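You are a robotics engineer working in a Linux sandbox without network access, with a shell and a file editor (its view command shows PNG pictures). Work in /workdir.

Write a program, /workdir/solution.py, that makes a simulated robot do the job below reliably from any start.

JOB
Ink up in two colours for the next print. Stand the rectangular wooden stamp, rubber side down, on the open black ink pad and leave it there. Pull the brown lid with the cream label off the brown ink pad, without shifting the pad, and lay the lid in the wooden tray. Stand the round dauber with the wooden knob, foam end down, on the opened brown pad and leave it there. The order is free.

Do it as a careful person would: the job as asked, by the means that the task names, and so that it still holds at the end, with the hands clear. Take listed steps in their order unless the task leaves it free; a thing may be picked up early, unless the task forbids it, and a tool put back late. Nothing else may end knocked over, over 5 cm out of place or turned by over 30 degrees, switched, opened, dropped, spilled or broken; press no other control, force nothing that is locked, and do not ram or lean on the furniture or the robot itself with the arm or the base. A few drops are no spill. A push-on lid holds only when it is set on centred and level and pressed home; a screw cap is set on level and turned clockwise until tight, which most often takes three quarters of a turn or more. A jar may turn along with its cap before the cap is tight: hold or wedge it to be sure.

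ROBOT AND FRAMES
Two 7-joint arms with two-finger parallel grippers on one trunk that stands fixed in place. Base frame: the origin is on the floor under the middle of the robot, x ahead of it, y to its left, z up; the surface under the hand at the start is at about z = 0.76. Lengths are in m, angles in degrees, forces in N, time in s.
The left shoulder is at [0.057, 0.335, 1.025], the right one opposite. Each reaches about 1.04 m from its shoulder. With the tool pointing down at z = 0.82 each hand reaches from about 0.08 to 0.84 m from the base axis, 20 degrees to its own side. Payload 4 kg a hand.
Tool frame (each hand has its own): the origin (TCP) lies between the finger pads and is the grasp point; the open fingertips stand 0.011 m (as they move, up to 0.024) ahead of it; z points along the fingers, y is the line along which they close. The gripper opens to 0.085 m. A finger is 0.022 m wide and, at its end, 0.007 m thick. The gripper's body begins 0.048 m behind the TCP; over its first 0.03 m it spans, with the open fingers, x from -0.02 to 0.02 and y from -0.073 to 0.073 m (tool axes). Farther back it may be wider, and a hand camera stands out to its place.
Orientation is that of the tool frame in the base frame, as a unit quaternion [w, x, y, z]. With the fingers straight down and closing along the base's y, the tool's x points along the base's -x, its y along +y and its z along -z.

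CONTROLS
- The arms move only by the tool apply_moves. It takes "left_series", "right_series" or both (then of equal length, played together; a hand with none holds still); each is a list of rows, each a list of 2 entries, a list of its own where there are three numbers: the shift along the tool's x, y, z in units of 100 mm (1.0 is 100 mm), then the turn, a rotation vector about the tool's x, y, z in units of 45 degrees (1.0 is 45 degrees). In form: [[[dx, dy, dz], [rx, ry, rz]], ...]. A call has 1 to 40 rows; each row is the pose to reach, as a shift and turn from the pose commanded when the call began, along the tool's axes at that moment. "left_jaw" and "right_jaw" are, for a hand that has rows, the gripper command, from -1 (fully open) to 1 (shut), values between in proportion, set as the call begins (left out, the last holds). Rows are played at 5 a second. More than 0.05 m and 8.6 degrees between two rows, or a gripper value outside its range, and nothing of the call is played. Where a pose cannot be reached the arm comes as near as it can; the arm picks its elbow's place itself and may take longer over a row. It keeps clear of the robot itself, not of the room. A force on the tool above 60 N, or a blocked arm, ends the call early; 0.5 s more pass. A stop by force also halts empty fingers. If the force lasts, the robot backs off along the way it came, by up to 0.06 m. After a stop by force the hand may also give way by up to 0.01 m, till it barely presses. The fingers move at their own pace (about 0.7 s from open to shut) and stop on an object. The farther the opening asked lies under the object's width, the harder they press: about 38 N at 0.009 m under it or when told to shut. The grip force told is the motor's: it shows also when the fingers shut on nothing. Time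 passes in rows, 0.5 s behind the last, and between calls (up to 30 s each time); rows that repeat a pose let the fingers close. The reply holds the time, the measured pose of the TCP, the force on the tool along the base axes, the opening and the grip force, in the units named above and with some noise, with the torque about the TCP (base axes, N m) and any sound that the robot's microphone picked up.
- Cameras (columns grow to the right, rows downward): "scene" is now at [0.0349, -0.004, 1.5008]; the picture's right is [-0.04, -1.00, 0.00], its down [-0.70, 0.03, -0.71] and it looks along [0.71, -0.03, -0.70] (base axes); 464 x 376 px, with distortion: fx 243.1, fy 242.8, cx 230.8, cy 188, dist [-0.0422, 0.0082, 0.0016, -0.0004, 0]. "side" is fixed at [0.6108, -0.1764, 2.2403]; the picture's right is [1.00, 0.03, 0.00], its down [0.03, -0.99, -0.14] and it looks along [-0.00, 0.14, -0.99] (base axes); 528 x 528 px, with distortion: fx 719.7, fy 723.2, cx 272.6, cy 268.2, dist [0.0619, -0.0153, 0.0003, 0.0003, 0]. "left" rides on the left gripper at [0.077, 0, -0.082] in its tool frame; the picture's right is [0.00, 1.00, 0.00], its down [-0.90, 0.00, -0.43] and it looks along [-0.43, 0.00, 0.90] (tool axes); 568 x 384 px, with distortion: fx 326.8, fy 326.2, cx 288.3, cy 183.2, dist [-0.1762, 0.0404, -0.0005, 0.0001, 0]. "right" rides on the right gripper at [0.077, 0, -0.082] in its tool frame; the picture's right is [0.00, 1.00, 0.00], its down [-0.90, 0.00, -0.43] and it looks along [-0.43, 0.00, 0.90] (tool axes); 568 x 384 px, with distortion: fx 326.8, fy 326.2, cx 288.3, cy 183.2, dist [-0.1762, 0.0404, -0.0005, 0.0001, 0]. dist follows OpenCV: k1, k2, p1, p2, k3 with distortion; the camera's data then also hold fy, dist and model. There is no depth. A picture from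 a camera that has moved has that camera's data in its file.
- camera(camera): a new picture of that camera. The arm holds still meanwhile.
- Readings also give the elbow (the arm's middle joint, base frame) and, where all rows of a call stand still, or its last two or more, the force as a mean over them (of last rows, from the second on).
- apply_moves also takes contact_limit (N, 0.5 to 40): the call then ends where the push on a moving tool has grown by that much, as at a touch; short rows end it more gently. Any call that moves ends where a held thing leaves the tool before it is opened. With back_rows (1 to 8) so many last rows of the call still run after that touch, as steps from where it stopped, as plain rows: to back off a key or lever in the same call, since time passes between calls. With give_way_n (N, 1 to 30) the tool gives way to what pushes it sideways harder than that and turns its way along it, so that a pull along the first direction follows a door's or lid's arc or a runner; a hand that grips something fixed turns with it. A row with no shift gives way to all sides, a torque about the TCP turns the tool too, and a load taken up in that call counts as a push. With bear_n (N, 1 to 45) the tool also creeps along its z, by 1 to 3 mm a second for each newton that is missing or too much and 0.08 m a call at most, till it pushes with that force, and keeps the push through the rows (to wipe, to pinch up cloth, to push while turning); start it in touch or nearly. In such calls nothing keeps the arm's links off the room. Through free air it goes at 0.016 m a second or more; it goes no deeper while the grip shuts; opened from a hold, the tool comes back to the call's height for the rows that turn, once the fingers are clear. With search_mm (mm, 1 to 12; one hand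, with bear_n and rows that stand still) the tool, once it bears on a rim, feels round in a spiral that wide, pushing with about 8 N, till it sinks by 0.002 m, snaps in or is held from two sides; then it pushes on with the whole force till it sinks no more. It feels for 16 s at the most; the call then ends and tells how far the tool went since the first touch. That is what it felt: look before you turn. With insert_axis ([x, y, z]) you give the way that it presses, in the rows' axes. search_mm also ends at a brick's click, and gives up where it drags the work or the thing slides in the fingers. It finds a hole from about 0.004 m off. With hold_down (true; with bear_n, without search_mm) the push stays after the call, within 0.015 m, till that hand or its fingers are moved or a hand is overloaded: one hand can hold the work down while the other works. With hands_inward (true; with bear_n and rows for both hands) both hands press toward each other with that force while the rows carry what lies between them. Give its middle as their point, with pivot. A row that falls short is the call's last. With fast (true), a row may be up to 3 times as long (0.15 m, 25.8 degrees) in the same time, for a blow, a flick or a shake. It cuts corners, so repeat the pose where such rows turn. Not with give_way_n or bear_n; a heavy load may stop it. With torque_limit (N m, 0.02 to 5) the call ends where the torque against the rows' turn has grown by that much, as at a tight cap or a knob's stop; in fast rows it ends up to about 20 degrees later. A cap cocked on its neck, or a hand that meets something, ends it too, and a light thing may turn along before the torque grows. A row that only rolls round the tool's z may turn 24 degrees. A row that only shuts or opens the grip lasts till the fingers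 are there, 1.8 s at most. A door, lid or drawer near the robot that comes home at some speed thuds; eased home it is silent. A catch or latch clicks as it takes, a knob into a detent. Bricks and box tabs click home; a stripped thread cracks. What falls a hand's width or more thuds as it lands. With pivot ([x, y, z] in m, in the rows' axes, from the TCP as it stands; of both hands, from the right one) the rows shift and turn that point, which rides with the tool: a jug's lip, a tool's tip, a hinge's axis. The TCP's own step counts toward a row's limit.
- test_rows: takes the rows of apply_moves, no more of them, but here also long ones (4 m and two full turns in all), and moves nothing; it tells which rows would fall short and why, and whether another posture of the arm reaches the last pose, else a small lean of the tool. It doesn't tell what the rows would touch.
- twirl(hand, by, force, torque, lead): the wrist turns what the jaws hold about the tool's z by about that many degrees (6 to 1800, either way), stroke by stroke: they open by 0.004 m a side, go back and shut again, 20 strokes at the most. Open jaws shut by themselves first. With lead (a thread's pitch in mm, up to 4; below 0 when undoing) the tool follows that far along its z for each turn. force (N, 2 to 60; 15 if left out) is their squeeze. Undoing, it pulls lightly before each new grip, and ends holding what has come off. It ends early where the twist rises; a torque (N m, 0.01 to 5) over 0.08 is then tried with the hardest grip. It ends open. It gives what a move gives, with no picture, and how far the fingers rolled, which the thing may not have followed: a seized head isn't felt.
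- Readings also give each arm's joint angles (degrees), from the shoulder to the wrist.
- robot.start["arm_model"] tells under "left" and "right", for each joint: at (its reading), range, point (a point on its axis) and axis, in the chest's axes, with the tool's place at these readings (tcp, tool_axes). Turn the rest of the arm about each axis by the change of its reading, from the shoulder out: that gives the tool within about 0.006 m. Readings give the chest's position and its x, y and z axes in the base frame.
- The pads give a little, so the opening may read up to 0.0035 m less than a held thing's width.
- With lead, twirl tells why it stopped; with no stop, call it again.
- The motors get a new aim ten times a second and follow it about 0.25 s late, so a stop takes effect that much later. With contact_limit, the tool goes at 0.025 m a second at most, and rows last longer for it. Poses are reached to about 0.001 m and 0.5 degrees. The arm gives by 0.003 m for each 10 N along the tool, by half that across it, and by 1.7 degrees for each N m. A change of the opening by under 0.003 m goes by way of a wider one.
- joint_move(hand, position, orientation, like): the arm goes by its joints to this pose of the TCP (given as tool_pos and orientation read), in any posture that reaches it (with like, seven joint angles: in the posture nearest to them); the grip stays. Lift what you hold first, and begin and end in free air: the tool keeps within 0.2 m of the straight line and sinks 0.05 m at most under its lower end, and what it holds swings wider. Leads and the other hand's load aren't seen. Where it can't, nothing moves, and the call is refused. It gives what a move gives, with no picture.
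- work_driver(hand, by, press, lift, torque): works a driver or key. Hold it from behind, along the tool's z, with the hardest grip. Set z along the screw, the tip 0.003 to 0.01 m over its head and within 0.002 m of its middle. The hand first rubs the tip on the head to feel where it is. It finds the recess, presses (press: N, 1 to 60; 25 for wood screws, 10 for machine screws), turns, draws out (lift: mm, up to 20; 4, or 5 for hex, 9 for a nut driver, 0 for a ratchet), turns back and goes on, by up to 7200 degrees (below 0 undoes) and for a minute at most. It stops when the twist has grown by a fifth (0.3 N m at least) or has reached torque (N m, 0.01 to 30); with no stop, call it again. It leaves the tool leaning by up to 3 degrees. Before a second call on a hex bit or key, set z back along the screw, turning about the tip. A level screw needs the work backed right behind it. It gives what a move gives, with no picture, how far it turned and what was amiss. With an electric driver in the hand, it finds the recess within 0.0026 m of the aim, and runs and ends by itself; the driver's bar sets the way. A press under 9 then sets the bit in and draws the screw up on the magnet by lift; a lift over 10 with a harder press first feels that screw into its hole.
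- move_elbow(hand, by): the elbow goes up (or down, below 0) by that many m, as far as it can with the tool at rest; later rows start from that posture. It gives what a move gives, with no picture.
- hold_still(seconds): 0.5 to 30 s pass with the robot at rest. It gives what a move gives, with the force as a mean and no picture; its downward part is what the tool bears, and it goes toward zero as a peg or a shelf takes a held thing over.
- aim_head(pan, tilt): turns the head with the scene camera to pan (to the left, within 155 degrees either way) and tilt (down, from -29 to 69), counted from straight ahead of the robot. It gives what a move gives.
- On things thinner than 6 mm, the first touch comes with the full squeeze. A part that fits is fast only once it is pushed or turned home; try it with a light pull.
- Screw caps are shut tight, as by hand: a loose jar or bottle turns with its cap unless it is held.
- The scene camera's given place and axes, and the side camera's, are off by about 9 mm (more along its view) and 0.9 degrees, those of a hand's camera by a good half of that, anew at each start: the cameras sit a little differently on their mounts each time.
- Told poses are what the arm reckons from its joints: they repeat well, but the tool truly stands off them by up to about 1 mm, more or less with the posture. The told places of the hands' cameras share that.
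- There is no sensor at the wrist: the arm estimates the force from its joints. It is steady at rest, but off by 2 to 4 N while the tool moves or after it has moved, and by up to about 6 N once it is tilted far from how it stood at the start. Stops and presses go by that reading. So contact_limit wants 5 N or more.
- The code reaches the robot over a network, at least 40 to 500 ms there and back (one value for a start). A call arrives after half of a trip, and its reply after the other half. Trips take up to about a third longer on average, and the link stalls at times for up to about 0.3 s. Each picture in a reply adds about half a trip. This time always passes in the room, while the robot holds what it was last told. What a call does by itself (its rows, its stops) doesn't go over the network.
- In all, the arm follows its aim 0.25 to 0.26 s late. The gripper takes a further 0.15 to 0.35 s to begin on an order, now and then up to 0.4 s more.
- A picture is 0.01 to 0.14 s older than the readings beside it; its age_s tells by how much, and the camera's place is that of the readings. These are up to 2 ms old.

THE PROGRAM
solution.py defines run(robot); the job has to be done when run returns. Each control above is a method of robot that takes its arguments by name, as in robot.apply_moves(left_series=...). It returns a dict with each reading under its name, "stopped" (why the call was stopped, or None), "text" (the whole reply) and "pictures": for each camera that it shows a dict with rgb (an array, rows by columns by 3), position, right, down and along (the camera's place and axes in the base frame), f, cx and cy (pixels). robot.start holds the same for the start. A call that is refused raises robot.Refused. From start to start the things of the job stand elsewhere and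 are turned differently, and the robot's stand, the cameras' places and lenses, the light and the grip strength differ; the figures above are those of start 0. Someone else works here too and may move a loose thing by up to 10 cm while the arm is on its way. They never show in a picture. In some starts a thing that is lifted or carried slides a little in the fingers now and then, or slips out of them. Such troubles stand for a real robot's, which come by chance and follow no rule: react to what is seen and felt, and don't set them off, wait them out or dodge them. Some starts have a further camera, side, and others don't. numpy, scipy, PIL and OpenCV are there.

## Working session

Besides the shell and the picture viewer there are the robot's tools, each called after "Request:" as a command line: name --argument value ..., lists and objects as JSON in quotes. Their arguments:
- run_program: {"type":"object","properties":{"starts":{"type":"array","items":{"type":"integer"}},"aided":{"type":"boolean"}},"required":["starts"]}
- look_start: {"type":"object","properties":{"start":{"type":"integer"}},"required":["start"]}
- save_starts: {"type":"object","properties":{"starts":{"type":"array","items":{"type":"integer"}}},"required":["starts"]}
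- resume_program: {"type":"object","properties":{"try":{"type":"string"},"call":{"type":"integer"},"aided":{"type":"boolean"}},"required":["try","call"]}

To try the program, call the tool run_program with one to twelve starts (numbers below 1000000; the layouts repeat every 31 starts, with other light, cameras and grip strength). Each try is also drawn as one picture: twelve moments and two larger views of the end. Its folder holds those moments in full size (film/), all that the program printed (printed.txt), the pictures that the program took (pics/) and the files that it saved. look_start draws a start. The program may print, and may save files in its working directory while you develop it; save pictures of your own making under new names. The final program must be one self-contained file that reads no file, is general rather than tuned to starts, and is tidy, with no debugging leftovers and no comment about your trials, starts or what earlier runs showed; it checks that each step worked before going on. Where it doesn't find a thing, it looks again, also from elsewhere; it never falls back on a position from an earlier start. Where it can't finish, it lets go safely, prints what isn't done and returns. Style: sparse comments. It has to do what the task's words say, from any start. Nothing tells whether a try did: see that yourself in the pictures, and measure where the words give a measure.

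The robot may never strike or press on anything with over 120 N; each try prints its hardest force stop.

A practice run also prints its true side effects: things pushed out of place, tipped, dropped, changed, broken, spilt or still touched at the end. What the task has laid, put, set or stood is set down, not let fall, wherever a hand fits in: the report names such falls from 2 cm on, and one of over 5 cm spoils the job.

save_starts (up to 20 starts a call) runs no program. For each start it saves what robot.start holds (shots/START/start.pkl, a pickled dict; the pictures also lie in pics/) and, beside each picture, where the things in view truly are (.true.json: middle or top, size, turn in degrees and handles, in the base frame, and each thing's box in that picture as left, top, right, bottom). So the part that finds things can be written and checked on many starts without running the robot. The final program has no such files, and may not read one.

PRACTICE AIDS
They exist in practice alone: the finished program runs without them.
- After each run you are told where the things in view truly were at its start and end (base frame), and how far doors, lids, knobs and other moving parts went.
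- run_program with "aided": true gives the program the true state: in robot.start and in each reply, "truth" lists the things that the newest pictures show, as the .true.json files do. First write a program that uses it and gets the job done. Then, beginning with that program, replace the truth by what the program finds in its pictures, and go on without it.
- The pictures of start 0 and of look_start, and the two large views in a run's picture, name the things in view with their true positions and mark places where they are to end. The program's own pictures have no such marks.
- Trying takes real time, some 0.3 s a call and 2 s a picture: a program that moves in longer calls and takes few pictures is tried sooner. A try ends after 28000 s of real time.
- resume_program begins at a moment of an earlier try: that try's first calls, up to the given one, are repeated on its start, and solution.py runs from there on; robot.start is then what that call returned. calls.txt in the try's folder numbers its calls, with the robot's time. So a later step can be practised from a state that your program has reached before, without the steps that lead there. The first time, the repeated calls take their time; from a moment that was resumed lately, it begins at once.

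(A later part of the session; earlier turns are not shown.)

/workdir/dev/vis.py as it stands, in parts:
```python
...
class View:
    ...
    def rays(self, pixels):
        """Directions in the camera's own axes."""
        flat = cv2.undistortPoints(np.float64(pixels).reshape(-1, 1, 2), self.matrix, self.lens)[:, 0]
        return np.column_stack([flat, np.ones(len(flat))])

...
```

```bash
cd /workdir; f=runs/012_start2/log.txt; n=$(grep -n "GRIP dauber" $f | head -1 | cut -d: -f1); sed -n "$n,$((n+24))p" $f | sed 's/q\[[^]]*\]//' | cut -c1-175; echo; echo ==== 11; grep -E "^(SPOT|LOAD|PLACED|PRINT|GRIP)" runs/012_start11/log.txt | sed -n '18,34p' | cut -c1-170
```

```text
GRIP dauber right [0.0, 0.0, 0.052] y0.0 l180.0 (0.025, 0.055, 0.0)
  travel<place<work r t248 [0.7143, -0.3966, 0.8614] y-0 t0 F[0.1, -1.3, 0.8] w0.0552 g0.2   
SPOT 36 dauber True [0.7139, -0.3958, 0.7603] y0.0 l0.0 [0.95] confirm<grasp<place
  reach_round<grasp<place r t249 [0.7144, -0.3963, 0.8477] y-0 t0 F[-0.1, 0.6, 0.3] w0.0552 g0.0   
  lower<reach_round<grasp r t252 [0.7135, -0.3956, 0.8127] y0 t0 F[0.4, -0.8, 1.6] w0.0552 g0.0   
  set_width<grasp<place r t254 [0.7136, -0.3956, 0.8129] y0 t0 F[0.6, -0.3, 1.7] w0.0252 g19.6   
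LOAD 37 dauber True [0.0013, -0.0, 0.0525] [0.7149, -0.3957, 0.7604] y-0.0 l0.2 [0.76]
  carry<deliver<place r t256 [0.7132, -0.3959, 0.8459] y0 t0 F[1.2, 0.3, 1.7] w0.0252 g20.0   
  carry<deliver<place r t260 [0.5519, -0.0711, 0.848] y30 t0 F[0.2, -1.5, 1.0] w0.0252 g20.4   
LOAD 38 dauber True [-0.0011, 0.001, 0.0574] [0.5516, -0.0725, 0.7906] y29.8 l1.5 [0.69]
SPOT 38 brown pad True [0.5917, -0.0485, 0.76] y-0.2 l0.0 [0.76, 0.76, 0.11, 0.06] deliver<place<work
  carry<deliver<place r t261 [0.5519, -0.0714, 0.8512] y30 t0 F[-0.5, -0.3, 1.7] w0.0252 g19.6   
  carry<deliver<place r t263 [0.5905, -0.048, 0.851] y30 t1 F[0.3, -0.5, 0.7] w0.0252 g19.3   
LOAD 39 dauber True [-0.0019, 0.0013, 0.0597] [0.5908, -0.0495, 0.7913] y29.7 l2.4 [0.7]
  carry<deliver<place r t264 [0.5901, -0.0471, 0.8543] y30 t1 F[0.1, 0.0, 1.2] w0.0252 g19.9   
  carry<deliver<place r t265 [0.5933, -0.0458, 0.8531] y30 t1 F[-0.5, 0.2, 1.0] w0.0252 g19.7   
  lower<set_down<deliver r t266 [0.5937, -0.0452, 0.8441] y30 t1 F[-0.9, 0.2, 1.0] w0.0252 g20.0   
  lower<set_down<deliver r t269 [0.5936, -0.0452, 0.8303] y30 t1 F[0.9, -0.8, 3.3] w0.0252 g19.7  stopped in row 10 (right hand): the force on the tool changed by as much as w
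  set_width<let_go<set_down r t271 [0.5936, -0.0452, 0.8303] y30 t1 F[0.5, -0.6, 1.8] w0.0504 g0.0   
  let_go<set_down<deliver r t272 [0.5926, -0.0454, 0.8799] y31 t1 F[1.4, -0.1, 0.6] w0.0504 g0.0   
  set_width<withdraw<work r t274 [0.5926, -0.0454, 0.8799] y31 t1 F[1.5, -0.5, 0.2] w0.0624 g0.0   
  withdraw<work<run r t276 [0.593, -0.0447, 0.9304] y31 t1 F[0.6, -1.9, -1.0] w0.0628 g0.1   
  travel<park<withdraw r t280 [0.4773, -0.4194, 1.0194] y-0 t20 F[1.1, -1.0, 0.7] w0.0852 g0.1   
  travel<look_at<look_close r t283 [0.5441, -0.0752, 0.9008] y28 t25 F[0.8, -1.8, 1.6] w0.0852 g0.0   
SPOT 40 dauber True [0.5922, -0.0486, 0.7707] y30.2 l0.0 [0.74, 0.78, 0.42] look_close<locate<is_placed

==== 11
SPOT 14 stamp True [0.7665, 0.1826, 0.7627] y-90.4 l0.0 [0.0, 0.0, 0.0, 0.0, 0.0, 0.0, 1.0, 1.0] prepare<run<<module>
SPOT 14 black pad True [0.8052, 0.008, 0.762] y-74.0 l0.0 [0.83, 0.17, 0.12, 0.0, 0.14] prepare<run<<module>
SPOT 15 black pad True [0.8092, -0.0087, 0.762] y-73.8 l0.0 [0.47, 1.0] look_close<locate<place
SPOT 16 stamp True [0.7655, 0.1833, 0.7628] y-90.2 l0.0 [1.0, 1.0] look_close<locate<place
GRIP stamp left [0.0, 0.0, 0.0257] y90.0 l145.0 (0.065, 0.085, 0.6666666666666666)
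SPOT 17 stamp True [0.7659, 0.1837, 0.7621] y-90.3 l0.0 [1.0, 1.0] confirm<grasp<place
LOAD 18 stamp True [-0.0149, -0.0008, 0.0215] [0.766, 0.1845, 0.7619] y-90.7 l1.3 [0.86]
LOAD 19 stamp True [-0.0147, -0.0004, 0.0211] [0.7483, -0.0277, 0.7935] y-73.7 l0.2 [0.88]
SPOT 19 black pad True [0.8093, -0.0089, 0.762] y-73.6 l0.0 [0.94] deliver<place<work
LOAD 20 stamp True [-0.015, -0.0006, 0.0215] [0.8093, -0.0084, 0.7934] y-73.6 l0.2 [0.86]
SPOT 21 stamp False [0.8101, -0.0098, 0.7781] y-73.5 l0.0 [0.0, 0.0, 0.0, 0.0, 0.0, 0.0, 0.0, 0.0, 0.0, 0.0, 0.0, 0.0] look_close<locate<is_placed
SPOT 22 stamp False [0.8101, -0.0098, 0.7781] y-73.5 l0.0 [0.0, 0.0, 0.0, 0.0, 0.0, 0.0, 0.0, 0.0, 0.0, 0.0, 0.0, 0.0] look_close<locate<is_placed
SPOT 23 stamp False None [0.0, 0.0, 0.0, 0.0, 0.0, 0.0, 0.0, 0.0, 0.0, 0.0] locate<is_placed<work
SPOT 24 stamp False None [0.0, 0.0, 0.0, 0.0, 0.0, 0.0, 0.0, 0.0, 0.0, 0.0] locate<is_placed<work
SPOT 25 stamp False None [0.0, 0.0, 0.0, 0.0, 0.0, 0.0, 0.0, 0.0, 0.0, 0.0] locate<is_placed<work
SPOT 26 stamp False None [0.0, 0.0, 0.0, 0.0, 0.0, 0.0, 0.0, 0.0, 0.0, 0.0] locate<is_placed<work
SPOT 27 stamp False None [0.2, 0.0, 0.0, 0.0, 0.0, 0.0, 0.03, 0.04, 0.0, 0.0] locate<is_placed<work
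```

```bash
cd /workdir && for s in 12 24; do echo ==== $s; f=runs/012_start$s/log.txt; n=$(grep -n "^GRIPS" $f | head -1 | cut -d: -f1); sed -n "$((n-3)),$((n+44))p" $f | grep -vE "travel<|carry<|reach_round<(grasp|pull)" | sed 's/q\[[^]]*\]//; s/np.float64//g' | cut -c1-165; done
```

```text
==== 12
SPOT 27 tray True [0.4721, 0.1479, 0.76] y-18.8 l0.0 [0.93] look_close<locate<place
SPOT 28 lid True [0.5392, 0.0005, 0.7687] y-0.3 l0.0 [1.0, 1.0] look_close<locate<place
GRIPS right [-0.037, 0.0, 0.0194] y0.0 l120.0 (0.068, 0.079, (4.412260715685414)) [0.028, 0.0, 0.0195] y0.0 l180.0 (0.068, 0.079, (3.080835533035427))
  pull_lid<place<work r t175 [0.4813, -0.4209, 1.0188] y0 t20 F[-2.4, -0.7, 0.8] w0.0853 g0.1   
  swing r t181 [0.4871, 0.001, 0.9294] y-1 t60 F[-0.9, 0.7, 2.6] w0.0853 g0.0   
  pull_lid<place<work r t183 [0.4922, 0.0004, 0.8386] y0 t60 F[-2.9, -0.8, 2.4] w0.0792 g0.0   
SPOT 29 lid True [0.5407, 0.0015, 0.7682] y-0.0 l0.0 [1.0, 1.0] confirm<pull_lid<place
SPOT 30 lid True [0.5422, 0.002, 0.7672] y0.2 l0.0 [0.83, 0.82] confirm<pull_lid<place
  set_width<pull_lid<place r t189 [0.5036, 0.0014, 0.7791] y0 t60 F[-3.0, 0.3, 2.6] w0.0692 g8.1   
SPOT 31 lid True [0.5402, 0.0016, 0.7671] y-0.4 l0.0 [1.0, 1.0] confirm<grasp<pull_lid
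  set_width<grasp<pull_lid l t198 [0.5686, 0.0014, 0.7868] y-0 t0 F[-0.2, -1.2, 1.8] w0.0692 g20.7   
LOAD 32 lid True [-0.0289, -0.0004, 0.0204] [0.5398, 0.0021, 0.7663] y-0.4 l0.8 [0.75]
  press_down<pull_lid<place r t200 [0.5042, 0.0019, 0.7777] y0 t60 F[-3.7, -2.7, 10.5] w0.0688 g9.9   
  pull_lid<place<work l t201 [0.5685, 0.0022, 0.7872] y-0 t0 F[3.4, -0.5, -4.0] w0.0692 g20.5   
  pull_lid<place<work l t202 [0.568, 0.0023, 0.7891] y-0 t1 F[0.8, 0.8, -7.2] w0.0692 g20.1   
  pull_lid<place<work l t203 [0.5684, 0.0015, 0.793] y-0 t1 F[-0.3, 1.5, -6.3] w0.0688 g20.3   
  pull_lid<place<work l t204 [0.5683, 0.0018, 0.7962] y-0 t1 F[-0.2, 0.6, -7.2] w0.0688 g20.9   
  pull_lid<place<work l t205 [0.5679, 0.0016, 0.7989] y-0 t1 F[-0.7, -0.3, -8.0] w0.0688 g20.6   
  pull_lid<place<work l t206 [0.5674, 0.0019, 0.8024] y-0 t1 F[-0.8, 0.3, -9.1] w0.0688 g20.7   
  pull_lid<place<work l t207 [0.5678, 0.002, 0.8047] y-0 t1 F[-1.9, -0.7, -9.5] w0.0688 g20.1   
  pull_lid<place<work l t208 [0.5673, 0.0016, 0.8089] y-0 t0 F[-1.9, -1.0, -12.2] w0.0688 g20.4   
  pull_lid<place<work r t210 [0.5037, 0.0017, 0.7794] y0 t60 F[-1.7, -0.7, 0.2] w0.0788 g0.1   
  set_width<pull_lid<place r t212 [0.5037, 0.0017, 0.7794] y0 t60 F[-1.0, -0.3, 0.3] w0.0788 g0.0   
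  pull_lid<place<work l t212 [0.569, 0.0022, 0.8166] y-0 t0 F[0.7, -2.1, -0.7] w0.0688 g20.9   
  pull_lid<place<work r t215 [0.4636, 0.0024, 0.9298] y-0 t60 F[-2.7, -1.3, 0.7] w0.0788 g0.1   
LOAD 33 lid True [-0.0256, -0.0002, 0.0298] [0.4655, 0.1506, 0.7896] y-19.2 l16.8 [1.0]
SPOT 33 tray False [0.4721, 0.1479, 0.76] y-18.8 l0.0 [0.07, 0.0, 0.07, 0.14, 0.19, 0.12] deliver<place<work
  deliver<place<work l t220 [0.4897, 0.1417, 0.8989] y-19 t1 F[-1.0, -0.7, -1.4] w0.0688 g20.5   
SPOT 34 tray False [0.4721, 0.1479, 0.76] y-18.8 l0.0 [0.0, 0.18, 0.0, 0.25, 0.42, 0.32] deliver<place<work
PRINT lid: the tray is not where it was
  lower<withdraw<work l t228 [0.5744, 0.0007, 0.7881] y-0 t17 F[-2.1, -0.6, 0.0] w0.0688 g20.8  stopped in row 14 (left hand): the force on the tool changed by as mu
  set_width<let_go<withdraw l t230 [0.5734, 0.0006, 0.7883] y-0 t17 F[-1.6, 0.0, -2.1] w0.0812 g0.0   
  let_go<withdraw<work l t231 [0.5734, -0.0, 0.8382] y-0 t17 F[-2.2, 2.4, 1.4] w0.0812 g0.0   
  set_width<withdraw<work l t233 [0.5735, 0.0001, 0.8382] y-0 t17 F[-2.0, 3.0, 0.6] w0.0853 g0.0   
  withdraw<work<run l t235 [0.5734, -0.0004, 0.9301] y-0 t17 F[0.2, -3.0, -1.3] w0.0853 g0.0   
  swing r t244 [0.4798, -0.4205, 1.0198] y-0 t20 F[-0.3, -0.3, -0.5] w0.0788 g0.1   
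==== 24
SPOT 22 tray True [0.5663, 0.1368, 0.76] y1.5 l0.0 [0.97] look_close<locate<place
SPOT 23 lid True [0.5397, 0.0008, 0.7683] y-0.1 l0.0 [1.0, 1.0] look_close<locate<place
GRIPS right [-0.037, 0.0, 0.0194] y0.0 l120.0 (0.068, 0.079, (5.209151539476514)) [0.004, 0.0, 0.0195] y0.0 l180.0 (0.068, 0.079, (0.6717856117962182))
  pull_lid<place<work r t162 [0.4807, -0.42, 1.0232] y0 t20 F[1.4, -2.0, 0.1] w0.0851 g0.1   
  swing r t168 [0.4881, 0.0012, 0.9296] y0 t60 F[0.9, -3.4, 0.8] w0.0851 g0.2   
  pull_lid<place<work r t170 [0.4923, 0.0007, 0.8392] y-1 t60 F[1.0, -4.1, 0.7] w0.079 g0.0   
SPOT 24 lid True [0.5419, 0.0001, 0.7679] y-0.4 l0.0 [1.0, 1.0] confirm<pull_lid<place
SPOT 25 lid True [0.5425, 0.0004, 0.7673] y-0.3 l0.0 [0.82, 0.82] confirm<pull_lid<place
  set_width<pull_lid<place r t178 [0.5046, 0.0012, 0.7811] y-1 t60 F[1.1, -2.8, 4.2] w0.0688 g9.5   
SPOT 26 lid True [0.5406, 0.0008, 0.7677] y-0.3 l0.0 [1.0, 1.0] confirm<grasp<pull_lid
  set_width<grasp<pull_lid l t190 [0.5455, 0.0004, 0.7883] y-0 t0 F[-0.5, 0.6, 0.8] w0.0688 g23.6   
LOAD 27 lid True [-0.0049, -0.0008, 0.0217] [0.5406, 0.0012, 0.7666] y-0.2 l0.4 [1.0]
  press_down<pull_lid<place r t192 [0.5049, 0.0007, 0.7804] y-2 t60 F[-2.4, -4.9, 10.6] w0.0692 g9.7   
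  pull_lid<place<work l t194 [0.5456, 0.0008, 0.7884] y-0 t0 F[1.4, 0.1, -4.7] w0.0688 g23.6   
  pull_lid<place<work l t195 [0.5452, 0.0015, 0.7907] y-0 t1 F[-0.4, 1.5, -9.5] w0.0688 g23.6   
  pull_lid<place<work l t197 [0.5455, 0.0009, 0.7952] y-0 t0 F[1.1, 2.4, -6.1] w0.0688 g23.9   ['heard: pop']
  pull_lid<place<work r t199 [0.5045, 0.001, 0.7835] y-1 t60 F[-0.1, -3.2, 0.4] w0.0787 g0.1   
  set_width<pull_lid<place r t200 [0.5046, 0.001, 0.7836] y-1 t60 F[0.3, -3.1, 1.0] w0.0787 g0.0   
  pull_lid<place<work l t202 [0.5454, 0.0001, 0.8187] y-0 t0 F[-0.9, 2.2, 0.3] w0.0688 g24.0   
  pull_lid<place<work r t205 [0.4641, 0.0014, 0.9334] y-1 t60 F[-1.3, -3.5, 0.3] w0.0787 g0.0   
LOAD 28 lid True [-0.0051, -0.0007, 0.0221] [0.5569, 0.1361, 0.7989] y1.1 l0.5 [1.0]
SPOT 28 tray False [0.5663, 0.1368, 0.76] y1.5 l0.0 [0.47, 0.47, 0.14, 0.2, 0.2, 0.0] deliver<place<work
  deliver<place<work l t212 [0.5609, 0.1355, 0.9006] y1 t0 F[-2.0, 0.8, 0.0] w0.0688 g22.7   
SPOT 29 tray False [0.5663, 0.1368, 0.76] y1.5 l0.0 [0.31, 0.38, 0.15, 0.42, 0.0, 0.0] deliver<place<work
PRINT lid: the tray is not where it was
  lower<withdraw<work l t220 [0.5469, -0.0005, 0.7969] y-0 t0 F[-0.9, 1.9, 2.3] w0.0688 g23.3  stopped in row 12 (left hand): the force on the tool changed by as muc
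  set_width<let_go<withdraw l t223 [0.5463, -0.0003, 0.7961] y-0 t1 F[-0.7, 2.0, -0.5] w0.0809 g0.1   
  let_go<withdraw<work l t225 [0.5456, -0.0006, 0.8458] y-0 t1 F[0.1, 1.3, 0.8] w0.0809 g0.1   
  set_width<withdraw<work l t227 [0.5457, -0.0006, 0.8457] y-0 t1 F[-0.1, 1.4, 0.8] w0.0847 g0.0   
  withdraw<work<run l t229 [0.5454, -0.0015, 0.9309] y-0 t1 F[-0.8, 0.4, 1.5] w0.0847 g0.0   
  swing r t239 [0.4797, -0.4202, 1.0204] y0 t20 F[0.7, -4.5, -1.7] w0.0787 g0.0   
SPOT 30 tray True [0.5643, 0.1393, 0.76] y0.5 l0.0 [0.99] look_close<locate<place
SPOT 31 lid True [0.541, 0.0001, 0.7694] y-0.4 l0.0 [1.0, 1.0] look_close<locate<place
GRIPS right [-0.037, 0.0, 0.0194] y0.0 l120.0 (0.068, 0.075, (5.571380864390051)) [0.004, 0.0, 0.0195] y0.0 l180.0 (0.068, 0.079, (0.6628148966305416))
```

```bash
cd /workdir/dev; ls; cat mk.sh; cat vis.py
```

```text
act.py
cal0.pkl
cal1.pkl
cal2.pkl
common.py
data.py
e1.py
e2.py
e3.py
hooks.py
lg.sh
lib0.py
m1.py
m2.py
m3.py
m4.py
mk.sh
rp.py
s1.png
scene.png
sheet.png
sheet.py
sheet2.png
side.png
sol.py
t1.py
t2.py
t3.py
t4.py
t5.py
t6.py
vis.py
x1.py
#!/bin/sh
cd /workdir/dev && cat vis.py act.py > sol.py && cat sol.py hooks.py $1 > ../solution.py && python3 -c "import ast;ast.parse(open('../solution.py').read())"
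"""Inks up in two colours: stamp on the black pad, brown lid in the tray, dauber on the brown pad."""
from collections import namedtuple
from functools import lru_cache
from itertools import product

import cv2
import numpy as np
from scipy import ndimage
from scipy.optimize import least_squares, minimize
from scipy.spatial.transform import Rotation

DESK = 0.76
UP = np.array([0.0, 0.0, 1.0])


# ---------------------------------------------------------------- geometry

def turn(vector):
    return Rotation.from_rotvec(vector).as_matrix()


def spin(yaw):
    return turn(UP * np.radians(yaw))


def wrap(angle, period=360):
    return (angle + period / 2) % period - period / 2


def distance(a, b):
    return float(np.linalg.norm(np.subtract(a, b)))


class Pose:
    def __init__(self, p, R=np.eye(3)):
        self.p, self.R = np.array(p, float), R

    def __matmul__(self, other):
        return Pose(self.apply(other.p), self.R @ other.R)

    def __add__(self, shift):
        return Pose(self.p + shift, self.R)

    def __sub__(self, shift):
        return Pose(self.p - shift, self.R)

    def inverse(self):
        return Pose(-self.p @ self.R, self.R.T)

    def apply(self, points):
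        return np.asarray(points) @ self.R.T + self.p

    def local(self, points):
        return (np.asarray(points) - self.p) @ self.R

    def nudged(self, step, axes=np.eye(3)):
        return Pose(self.p + axes @ step[:3], turn(axes @ step[3:]) @ self.R)

    @property
    def yaw(self):
        return float(np.degrees(np.arctan2(self.R[1, 0], self.R[0, 0])))

    @property
    def lean(self):
        return float(np.degrees(np.arccos(np.clip(self.R[2, 2], -1, 1))))


def box_distance(points, half, radius=0.0):
    """Signed distance from a centred box with rounded corners."""
    d = np.abs(points) - (np.asarray(half) - radius)
    return np.linalg.norm(np.maximum(d, 0), axis=-1) + np.minimum(d.max(-1), 0) - radius


def hand_axes(heading, tilt):
    """Fingers down and camera outward; tilt leans the fingertips toward the heading."""
    return spin(heading) @ turn([0, -np.radians(tilt), 0]) @ np.diag([1.0, -1.0, -1.0])


def fingertip(width):
    """How far the fingertips stand ahead of the TCP; they swing on a link as they close."""
    return np.sqrt(0.057 ** 2 - (width / 2 - 0.0063) ** 2) - 0.033


def tip_drop(width, tilt):
    """How far the lowest corner of a finger lies under the TCP."""
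    return fingertip(width) * np.cos(np.radians(tilt)) + 0.011 * abs(np.sin(np.radians(tilt)))


def hand_boxes(width):
    """Lower and upper corners in the tool frame: fingers, knuckles, palm, wrist and camera."""
    gap, tip = width / 2, fingertip(width)
    half = np.array([[(-0.011, gap, tip - 0.038), (0.011, gap + 0.0135, tip)],
                     [(-0.014, gap + 0.003, tip - 0.065), (0.014, gap + 0.031, tip - 0.033)]])
    rest = [[(-0.02, -0.073, -0.078), (0.02, 0.073, -0.048)],
            [(-0.04, -0.05, -0.2), (0.04, 0.05, -0.078)],
            [(0.04, -0.025, -0.115), (0.098, 0.025, -0.072)]]
    return np.sort(np.concatenate([half, half * (1, -1, 1), rest]), axis=1)


def box_points(low, high, spacing):
    axes = [np.linspace(a, b, int((b - a) / spacing) + 2) for a, b in zip(low, high)]
    points = np.array(list(product(*axes)))
    return points[((points == low) | (points == high)).any(1)]


# ---------------------------------------------------------------- the things

# A thing's frame lies in the middle of its foot, x along its length.
# mark: half length, half width and corner radius of the outline that is fitted to the picture.
# levels: the outline's height, and its height on a side that faces the camera.
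# bands: (from, to, weight) by distance from that outline, for the first rough search.
Shape = namedtuple('Shape', 'size foot mark levels edge feature bands')
PAD = (0.092, 0.069, 0.017)
GROOVE = (0.0386, 0.02735, 0.004)
SHAPES = {
    'stamp': Shape((0.066, 0.034, 0.025), DESK + 0.003, (0.02775, 0.0119, 0.003), (0.025, 0.025), 'line', 'pale',
                   [(-1, -0.007, -0.6), (-0.005, 0.004, 1), (0.007, 0.012, -0.4)]),
    'lid': Shape((0.092, 0.069, 0.013), DESK + 0.008, (0.038, 0.025, 0.0094), (0.013, 0.013), 'label', 'cream',
                 [(-0.008, -0.001, 1), (0.001, 0.007, -1)]),
    'black pad': Shape(PAD, DESK + 0.002, GROOVE, (0.017, 0.012), 'line', 'plain dark',
                       [(-1, 0.001, 1), (0.004, 0.014, -1)]),
    'brown pad': Shape(PAD, DESK, GROOVE, (0.017, 0.012), 'line', 'brown',
                       [(-1, 0.006, 1), (0.009, 0.018, -1)]),
    'tray': Shape((0.2, 0.14, 0.025), DESK, (0.1005, 0.0705, 0.004), (0.021, 0.007), 'wall', 'brown',
                  [(-0.025, 0, 1), (0.002, 0.016, -1)]),
    'dauber': Shape((0.034, 0.034, 0.07), DESK, None, None, None, 'wood', None),
}
DAUBER_WOOD = [(0.008, 0.017), (0.0125, 0.017), (0.02, 0.007), (0.038, 0.0075),
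               (0.05, 0.0115), (0.057, 0.013), (0.066, 0.0095), (0.07, 0.0055)]  # height, radius
DAUBER_RINGS = np.array([[(r * np.cos(a), r * np.sin(a), z) for a in np.arange(24) * np.pi / 12]
                         for z, r in DAUBER_WOOD])

# How far a fit may move a pose: shifts (m) and turns (rad).
FLAT = np.array([0.03, 0.03, 0.001, 0, 0, 1])
LEVEL = np.array([0.03, 0.03, 0.02, 0, 0, 1])
LOOSE = np.array([0.03, 0.03, 0.02, 0.15, 0.15, 1])
HELD = np.array([0.01, 0.003, 0.01, 0.03, 0.2, 0.03])


# ---------------------------------------------------------------- pictures

class View:
    """A hand camera's picture with its colours balanced and its mounting error taken out."""

    def __init__(self, picture, mount, gains, tool, width):
        self.picture = picture
        self.rgb = cv2.GaussianBlur(picture['rgb'].astype(np.float32), (0, 0), 0.6) * np.float32(gains)
        self.matrix = np.array([[picture['f'], 0, picture['cx']], [0, picture['fy'], picture['cy']], [0, 0, 1]])
        self.lens = np.array(picture['dist'], float)
        self.told = Pose(picture['position'], np.column_stack([picture[k] for k in ('right', 'down', 'along')]))
        self.remount(mount)
        self.clear = np.pad(np.ones(np.array(self.rgb.shape[:2]) - 4, np.uint8), 2)
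        for low, high in hand_boxes(width)[:4]:
            corners = self.project(tool.apply(box_points(low, high, 0.02)))
            cv2.fillConvexPoly(self.clear, cv2.convexHull(np.int32(corners)), 0)

    def remount(self, mount):
        self.eye = self.told @ Pose(mount[:3], turn(mount[3:]))

    def project(self, points):
        q = self.eye.local(points)
        x, y = (np.clip(q[..., i] / np.maximum(q[..., 2], 1e-3), -1.4, 1.4) for i in (0, 1))
        k1, k2, p1, p2 = self.lens[:4]
        r = x * x + y * y
        bulge = 1 + k1 * r + k2 * r * r
        bent = np.stack([x * bulge + 2 * p1 * x * y + p2 * (r + 2 * x * x),
                         y * bulge + 2 * p2 * x * y + p1 * (r + 2 * y * y)], -1)
        return bent * np.diag(self.matrix)[:2] + self.matrix[:2, 2]

    def rays(self, pixels):
        """Directions in the camera's own axes."""
        flat = cv2.undistortPoints(np.float64(pixels).reshape(-1, 1, 2), self.matrix, self.lens)[:, 0]
        return np.column_stack([flat, np.ones(len(flat))])

    def shows(self, points):
        pixels = np.clip(np.rint(self.project(points)), 0, np.array(self.clear.shape[::-1]) - 1).astype(int)
        return self.clear[pixels[..., 1], pixels[..., 0]] > 0

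    def colours(self, points):
        pixels = np.float32(self.project(points))
        return cv2.remap(self.rgb, pixels[..., 0], pixels[..., 1], cv2.INTER_LINEAR, borderMode=cv2.BORDER_REPLICATE)


def grey_gains(picture):
    """Channel gains that make the desk, the commonest surface, neutral."""
    rgb = cv2.blur(picture['rgb'].astype(np.float32), (7, 7))[::4, ::4].reshape(-1, 3)
    rgb = rgb[(rgb.min(1) > 45) & (rgb.max(1) < 220)]
    cast = np.log(rgb / rgb[:, 1:2])
    centre = np.zeros(3)
    for spread in (0.3, 0.15, 0.06):
        near = np.abs(cast - centre).max(1) < spread
        if near.any():
            centre = np.median(cast[near], 0)
    return np.exp(-centre)


def light(rgb):
    return np.log(rgb.mean(-1) + 10)


def warmth(rgb):
    return (rgb[..., 0] - rgb[..., 2]) / (rgb.sum(-1) + 30)


def feature(name, rgb):
    if name == 'cream':
        return np.log(rgb[..., 2] + 10) - 2 * warmth(rgb)
    if name == 'pale':
        return light(rgb) + 6 * np.clip((rgb[..., 1] - rgb[..., 2]) / (rgb.sum(-1) + 30), 0, 0.07)
    if name == 'plain dark':
        return -cv2.dilate(light(rgb), np.ones((9, 9)))
    if name == 'brown':
        return np.clip(warmth(rgb) / 0.12, 0, 1)
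    return np.clip(rgb[..., 1] - 0.9 * rgb[..., 2], 0, 75)


def outline(mark, count=18):
    """Points on the straight sides of a mark, and their outward normals."""
    a, b, r = mark
    points, normals = [], []
    for side, t in product((-1, 1), np.linspace(-1, 1, count)):
        points += [(side * a, t * (b - r), 0), (t * (a - r), side * b, 0)]
        normals += [(side, 0, 0), (0, side, 0)]
    return np.array(points), np.array(normals, float)


Trace = namedtuple('Trace', 'view rays heights sides')


def trace(view, name, pose, reach):
    """Finds the thing's outline in the picture, up to reach from where pose puts it."""
    shape = SHAPES[name]
    points, normals = outline(shape.mark)
    facing = ((pose.local(view.eye.p) - points) * normals).sum(1) > 0
    points[:, 2] = np.where(facing, shape.levels[1], shape.levels[0])
    pixel = distance(view.eye.p, pose.p) / view.picture['f']
    step = max(pixel, 0.0005) / 3
    arm = 6
    offsets = np.arange(-int(reach / step) - 2 * arm, int(reach / step) + 2 * arm + 1) * step
    probes = pose.apply(points[:, None] + offsets[:, None] * normals[:, None])
    rgb = view.colours(probes)
    if shape.edge == 'line':
        profile = light(rgb)
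        response = np.minimum(np.roll(profile, arm, 1), np.roll(profile, -arm, 1)) - profile
        least = 0.04
    else:
        if shape.edge == 'label':
            profile = ndimage.grey_closing(np.sqrt(rgb[..., 2]) / 10, size=(1, int(0.002 / step) | 1))
        else:
            profile = np.clip(warmth(rgb) * 6, 0, 1.2)
        response = np.roll(profile, arm, 1) - np.roll(profile, -arm, 1)
        response = ndimage.gaussian_filter1d(response, 3, axis=1)
        least = 0.15
    response = np.where(np.abs(offsets) <= reach, response, -1) * view.shows(probes)
    nearness = (1 - 0.5 * (offsets / reach) ** 2).clip(0.1)
    best = (np.tanh(response / (6 * least)) * nearness).argmax(1).clip(arm, len(offsets) - arm)
    rows = np.arange(len(points))
    for _ in range(arm - 2):
        best += np.stack([response[rows, best + k] for k in (-1, 0, 1)]).argmax(0) - 1
    before, peak, after = (response[rows, best + k] for k in (-1, 0, 1))
    fine = (0.5 * (before - after) / np.minimum(before - 2 * peak + after, -1e-6)).clip(-0.5, 0.5)
    found = pose.apply(points + (offsets[best] + fine * step)[:, None] * normals)
    keep = (peak > least) & (np.minimum(before, after) > 0)
    sides = np.tile([0, 1], len(points) // 2) + 2 * (rows >= len(points) // 2)
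    return Trace(view, view.rays(view.project(found))[keep], points[keep, 2], sides[keep])


def misfit(found, name, pose):
    """How far each traced point lies from the outline, in pixels."""
    eye = pose.inverse() @ found.view.eye
    rays = found.rays @ eye.R.T
    points = eye.p + rays * ((found.heights - eye.p[2]) / rays[:, 2])[:, None]
    a, b, r = SHAPES[name].mark
    return box_distance(points[:, :2], (a, b), r) * found.view.picture['f'] / np.linalg.norm(eye.p)


def fit_outline(views, name, pose, freedom, axes, reach):
    tolerance = 2.5 if name == 'tray' else 1.0
    step = np.zeros(6)
    for span in (reach, reach / 2, reach / 4, reach / 4):
        traces = [trace(v, name, pose.nudged(step * freedom, axes), max(span, 0.002)) for v in views]

        def errors(x):
            trial = pose.nudged(x * freedom, axes)
            return np.concatenate([misfit(t, name, trial) / tolerance for t in traces] + [x / 2])
        step = least_squares(errors, step, loss='cauchy', f_scale=max(0.5, span / 0.003), max_nfev=12).x
    pose = pose.nudged(step * freedom, axes)
    sides = np.concatenate([t.sides[np.abs(misfit(t, name, pose)) < tolerance] for t in traces])
    shares = np.bincount(sides, minlength=4) / (18 * len(views))
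    return pose, float(min(shares.mean(), np.sort(shares)[1] + 0.2))


def has_its_colours(view, name, pose):
    shape = SHAPES[name]
    points, normals = outline(shape.mark)

    def band(offset):
        return view.colours(pose.apply(points + offset * normals + UP * shape.size[2])[None])[0]

    def typical(measure, offset):
        return np.median(measure(band(offset)))
    if name == 'lid':
        return typical(warmth, 0.004) > 0.055 and typical(light, -0.005) > typical(light, 0.004) + 0.3
    if name == 'stamp':
        return typical(warmth, 0.002) > 0.03 and typical(light, 0.002) > 4.2
    if name == 'black pad':
        plain = np.median(np.abs(light(band(-0.004)) - light(band(-0.007)))) < 0.12
        return plain and typical(warmth, -0.004) < 0.05 and typical(light, -0.004) < 4.9
    return typical(warmth, -0.004) > max(0.08, 1.5 * typical(warmth, 0.018)) and typical(light, -0.004) < 5.1


def cut_out(image, low, size):
    return cv2.warpAffine(image, np.float32([[1, 0, -low[0]], [0, 1, -low[1]]]), tuple(size), flags=cv2.INTER_NEAREST)


def silhouette_match(view, wood, pose):
    """How well the dauber's silhouette covers the wood-coloured patch there, and no more."""
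    rings = view.project(pose.apply(DAUBER_RINGS))
    fringe = int(0.008 * view.picture['f'] / max(distance(view.eye.p, pose.p), 0.1)) + 1
    low = rings.min((0, 1)).astype(int) - fringe
    size = rings.max((0, 1)).astype(int) + fringe + 1 - low
    patch, clear = cut_out(wood, low, size), cut_out(view.clear, low, size)
    mask = np.zeros(patch.shape, np.uint8)
    for pair in zip(rings, rings[1:]):
        cv2.fillConvexPoly(mask, cv2.convexHull(np.int32((np.concatenate(pair) - low) * 16)), 255, cv2.LINE_AA, 4)
    mask = cv2.erode(mask, np.ones((3, 3))) / np.float32(255)
    ring = cv2.dilate(mask, np.ones((2 * fringe + 1,) * 2)) - mask
    inside, outside = mask * clear, ring * clear
    if inside.sum() < 0.6 * mask.sum() + 20 or outside.max() < 1:
        return 0.0
    level, ground = (patch * inside).sum() / inside.sum(), np.median(patch[outside > 0.5])
    woody = np.clip((patch - ground) / max(level - ground, 20) * 2 - 0.5, 0, 1)
    spill = (woody * outside).sum() + 0.4 * (ring - outside).sum()
    return float((woody * inside).sum() / (inside.sum() + spill) * np.clip((level - ground) / 25, 0, 1))


def fit_dauber(views, pose, freedom, axes):
    woods = [feature('wood', v.rgb) for v in views]
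    free = np.flatnonzero(freedom[:5] if pose.lean < 45 else freedom)

    def moved(x):
        step = np.zeros(6)
        step[free] = x
        return pose.nudged(step * freedom, axes)

    def cost(x):
        return 0.02 * (x @ x) - np.mean([silhouette_match(v, w, moved(x)) for v, w in zip(views, woods)])
    x = np.zeros(len(free))
    for size in (0.3, 0.1):
        result = minimize(cost, x, method='Nelder-Mead',
                          options=dict(initial_simplex=x + size * np.eye(len(x) + 1, len(x)), xatol=0.005, fatol=1))
        x = result.x
    return moved(x), -float(result.fun)


def fit(views, name, pose, freedom=FLAT, axes=np.eye(3)):
    """Refines a pose; gives it back with a score from 0 to 1."""
    if name == 'dauber':
        return fit_dauber(views, pose, freedom, axes)
    best, best_score = pose, 0.0
    for reach in (0.004, 0.01):
        fitted, score = fit_outline(views, name, pose, freedom, axes, reach)
        if score > best_score and has_its_colours(views[-1], name, fitted):
            best, best_score = fitted, score
        if best_score > 0.93:
            break
    return best, best_score


def side_kernels(shape, yaw, half, cell):
    """One filter for each side of a thing's mark, made of the shape's bands."""
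    patch = np.stack(np.meshgrid(*[np.arange(-half, half + 1) * cell] * 2, indexing='ij'), -1) @ spin(yaw)[:2, :2]
    d = box_distance(patch, shape.mark[:2], shape.mark[2])
    scaled = patch / shape.mark[:2]
    side = np.concatenate([scaled, -scaled], -1).argmax(-1)
    kernels = np.zeros((4,) + d.shape, np.float32)
    for k, (low, high, weight) in product(range(4), shape.bands):
        band = (side == k) & (d >= low) & (d < high)
        kernels[k] += band * weight / band.sum()
    return kernels


def guesses(view, name, middle, radius, count):
    """The likeliest places of a thing within radius of middle, from the picture laid flat."""
    shape, cell = SHAPES[name], 0.004 if name == 'tray' else 0.002
    half = int((np.hypot(*shape.size[:2]) / 2 + 0.015) / cell)
    cells = int(radius / cell) + half + 2
    span = (np.arange(-2 * cells, 2 * cells) + 0.5) * cell / 2
    fine = np.stack(np.meshgrid(span, span, [0.0], indexing='ij'), -1)[:, :, 0] + middle
    lift = UP * shape.size[2] * (0.5 if name == 'dauber' else 1)
    image, grid = (cv2.resize(np.float32(a), None, fx=0.5, fy=0.5, interpolation=cv2.INTER_AREA)
                   for a in (feature(shape.feature, view.colours(fine + lift)), fine))
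    shown = view.shows(grid + lift)
    if not shown.any():
        return []
    image[~shown] = np.median(image[shown])

    def peaks(score):
        score = score * shown * (np.linalg.norm(grid - middle, axis=-1) <= radius)
        found = np.argwhere((score == ndimage.maximum_filter(score, 9)) & (score > max(0, 0.2 * score.max())))
        return sorted(map(tuple, found), key=lambda at: -score[at])
    if name == 'dauber':
        blobs = peaks(cv2.GaussianBlur(image, (0, 0), 4) - cv2.GaussianBlur(image, (0, 0), 12))
        return [Pose(grid[at]) for at in blobs[:count]]
    yaws = np.arange(-90, 90, 7.5)
    kernels = [side_kernels(shape, yaw, half, cell) for yaw in yaws]
    scores = np.array([cv2.filter2D(image, -1, k.sum(0)) for k in kernels])
    ranked = []
    for i, j in peaks(scores.max(0))[:40]:
        k = scores[:, i, j].argmax()
        sides = (kernels[k] * image[i - half:i + half + 1, j - half:j + half + 1]).sum((1, 2))
        ranked.append((np.sort(sides)[:2].sum(), Pose(grid[i, j], spin(yaws[k]))))
    return [pose for _, pose in sorted(ranked, key=lambda r: -r[0])[:count]]


def lying_daubers(middle):
    """Poses of a dauber on its side, centred on a place on the desk."""
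    poses = [Pose(middle + UP * 0.0165, spin(yaw) @ turn([0, np.radians(94), 0])) for yaw in range(0, 360, 20)]
    return [pose + pose.R[:, 2] * (-0.035, -0.035, 0) for pose in poses]


def refine(view, name, pose):
    """Fits a thing that rests somewhere; the stamp and the lid may lie at any height or lean."""
    if name == 'dauber':
        return fit([view], name, pose)
    if name not in ('stamp', 'lid'):
        fitted, score = fit([view], name, pose)
        return Pose(np.append(fitted.p[:2], pose.p[2]), fitted.R), score
    level, score = fit([view], name, Pose(pose.p, spin(pose.yaw)), LEVEL)
    leaning, leaning_score = fit([view], name, level if pose.lean < 1 else pose, LOOSE)
    if leaning.lean > 6 and leaning_score >= score:
        return leaning, leaning_score
    return level, score
```

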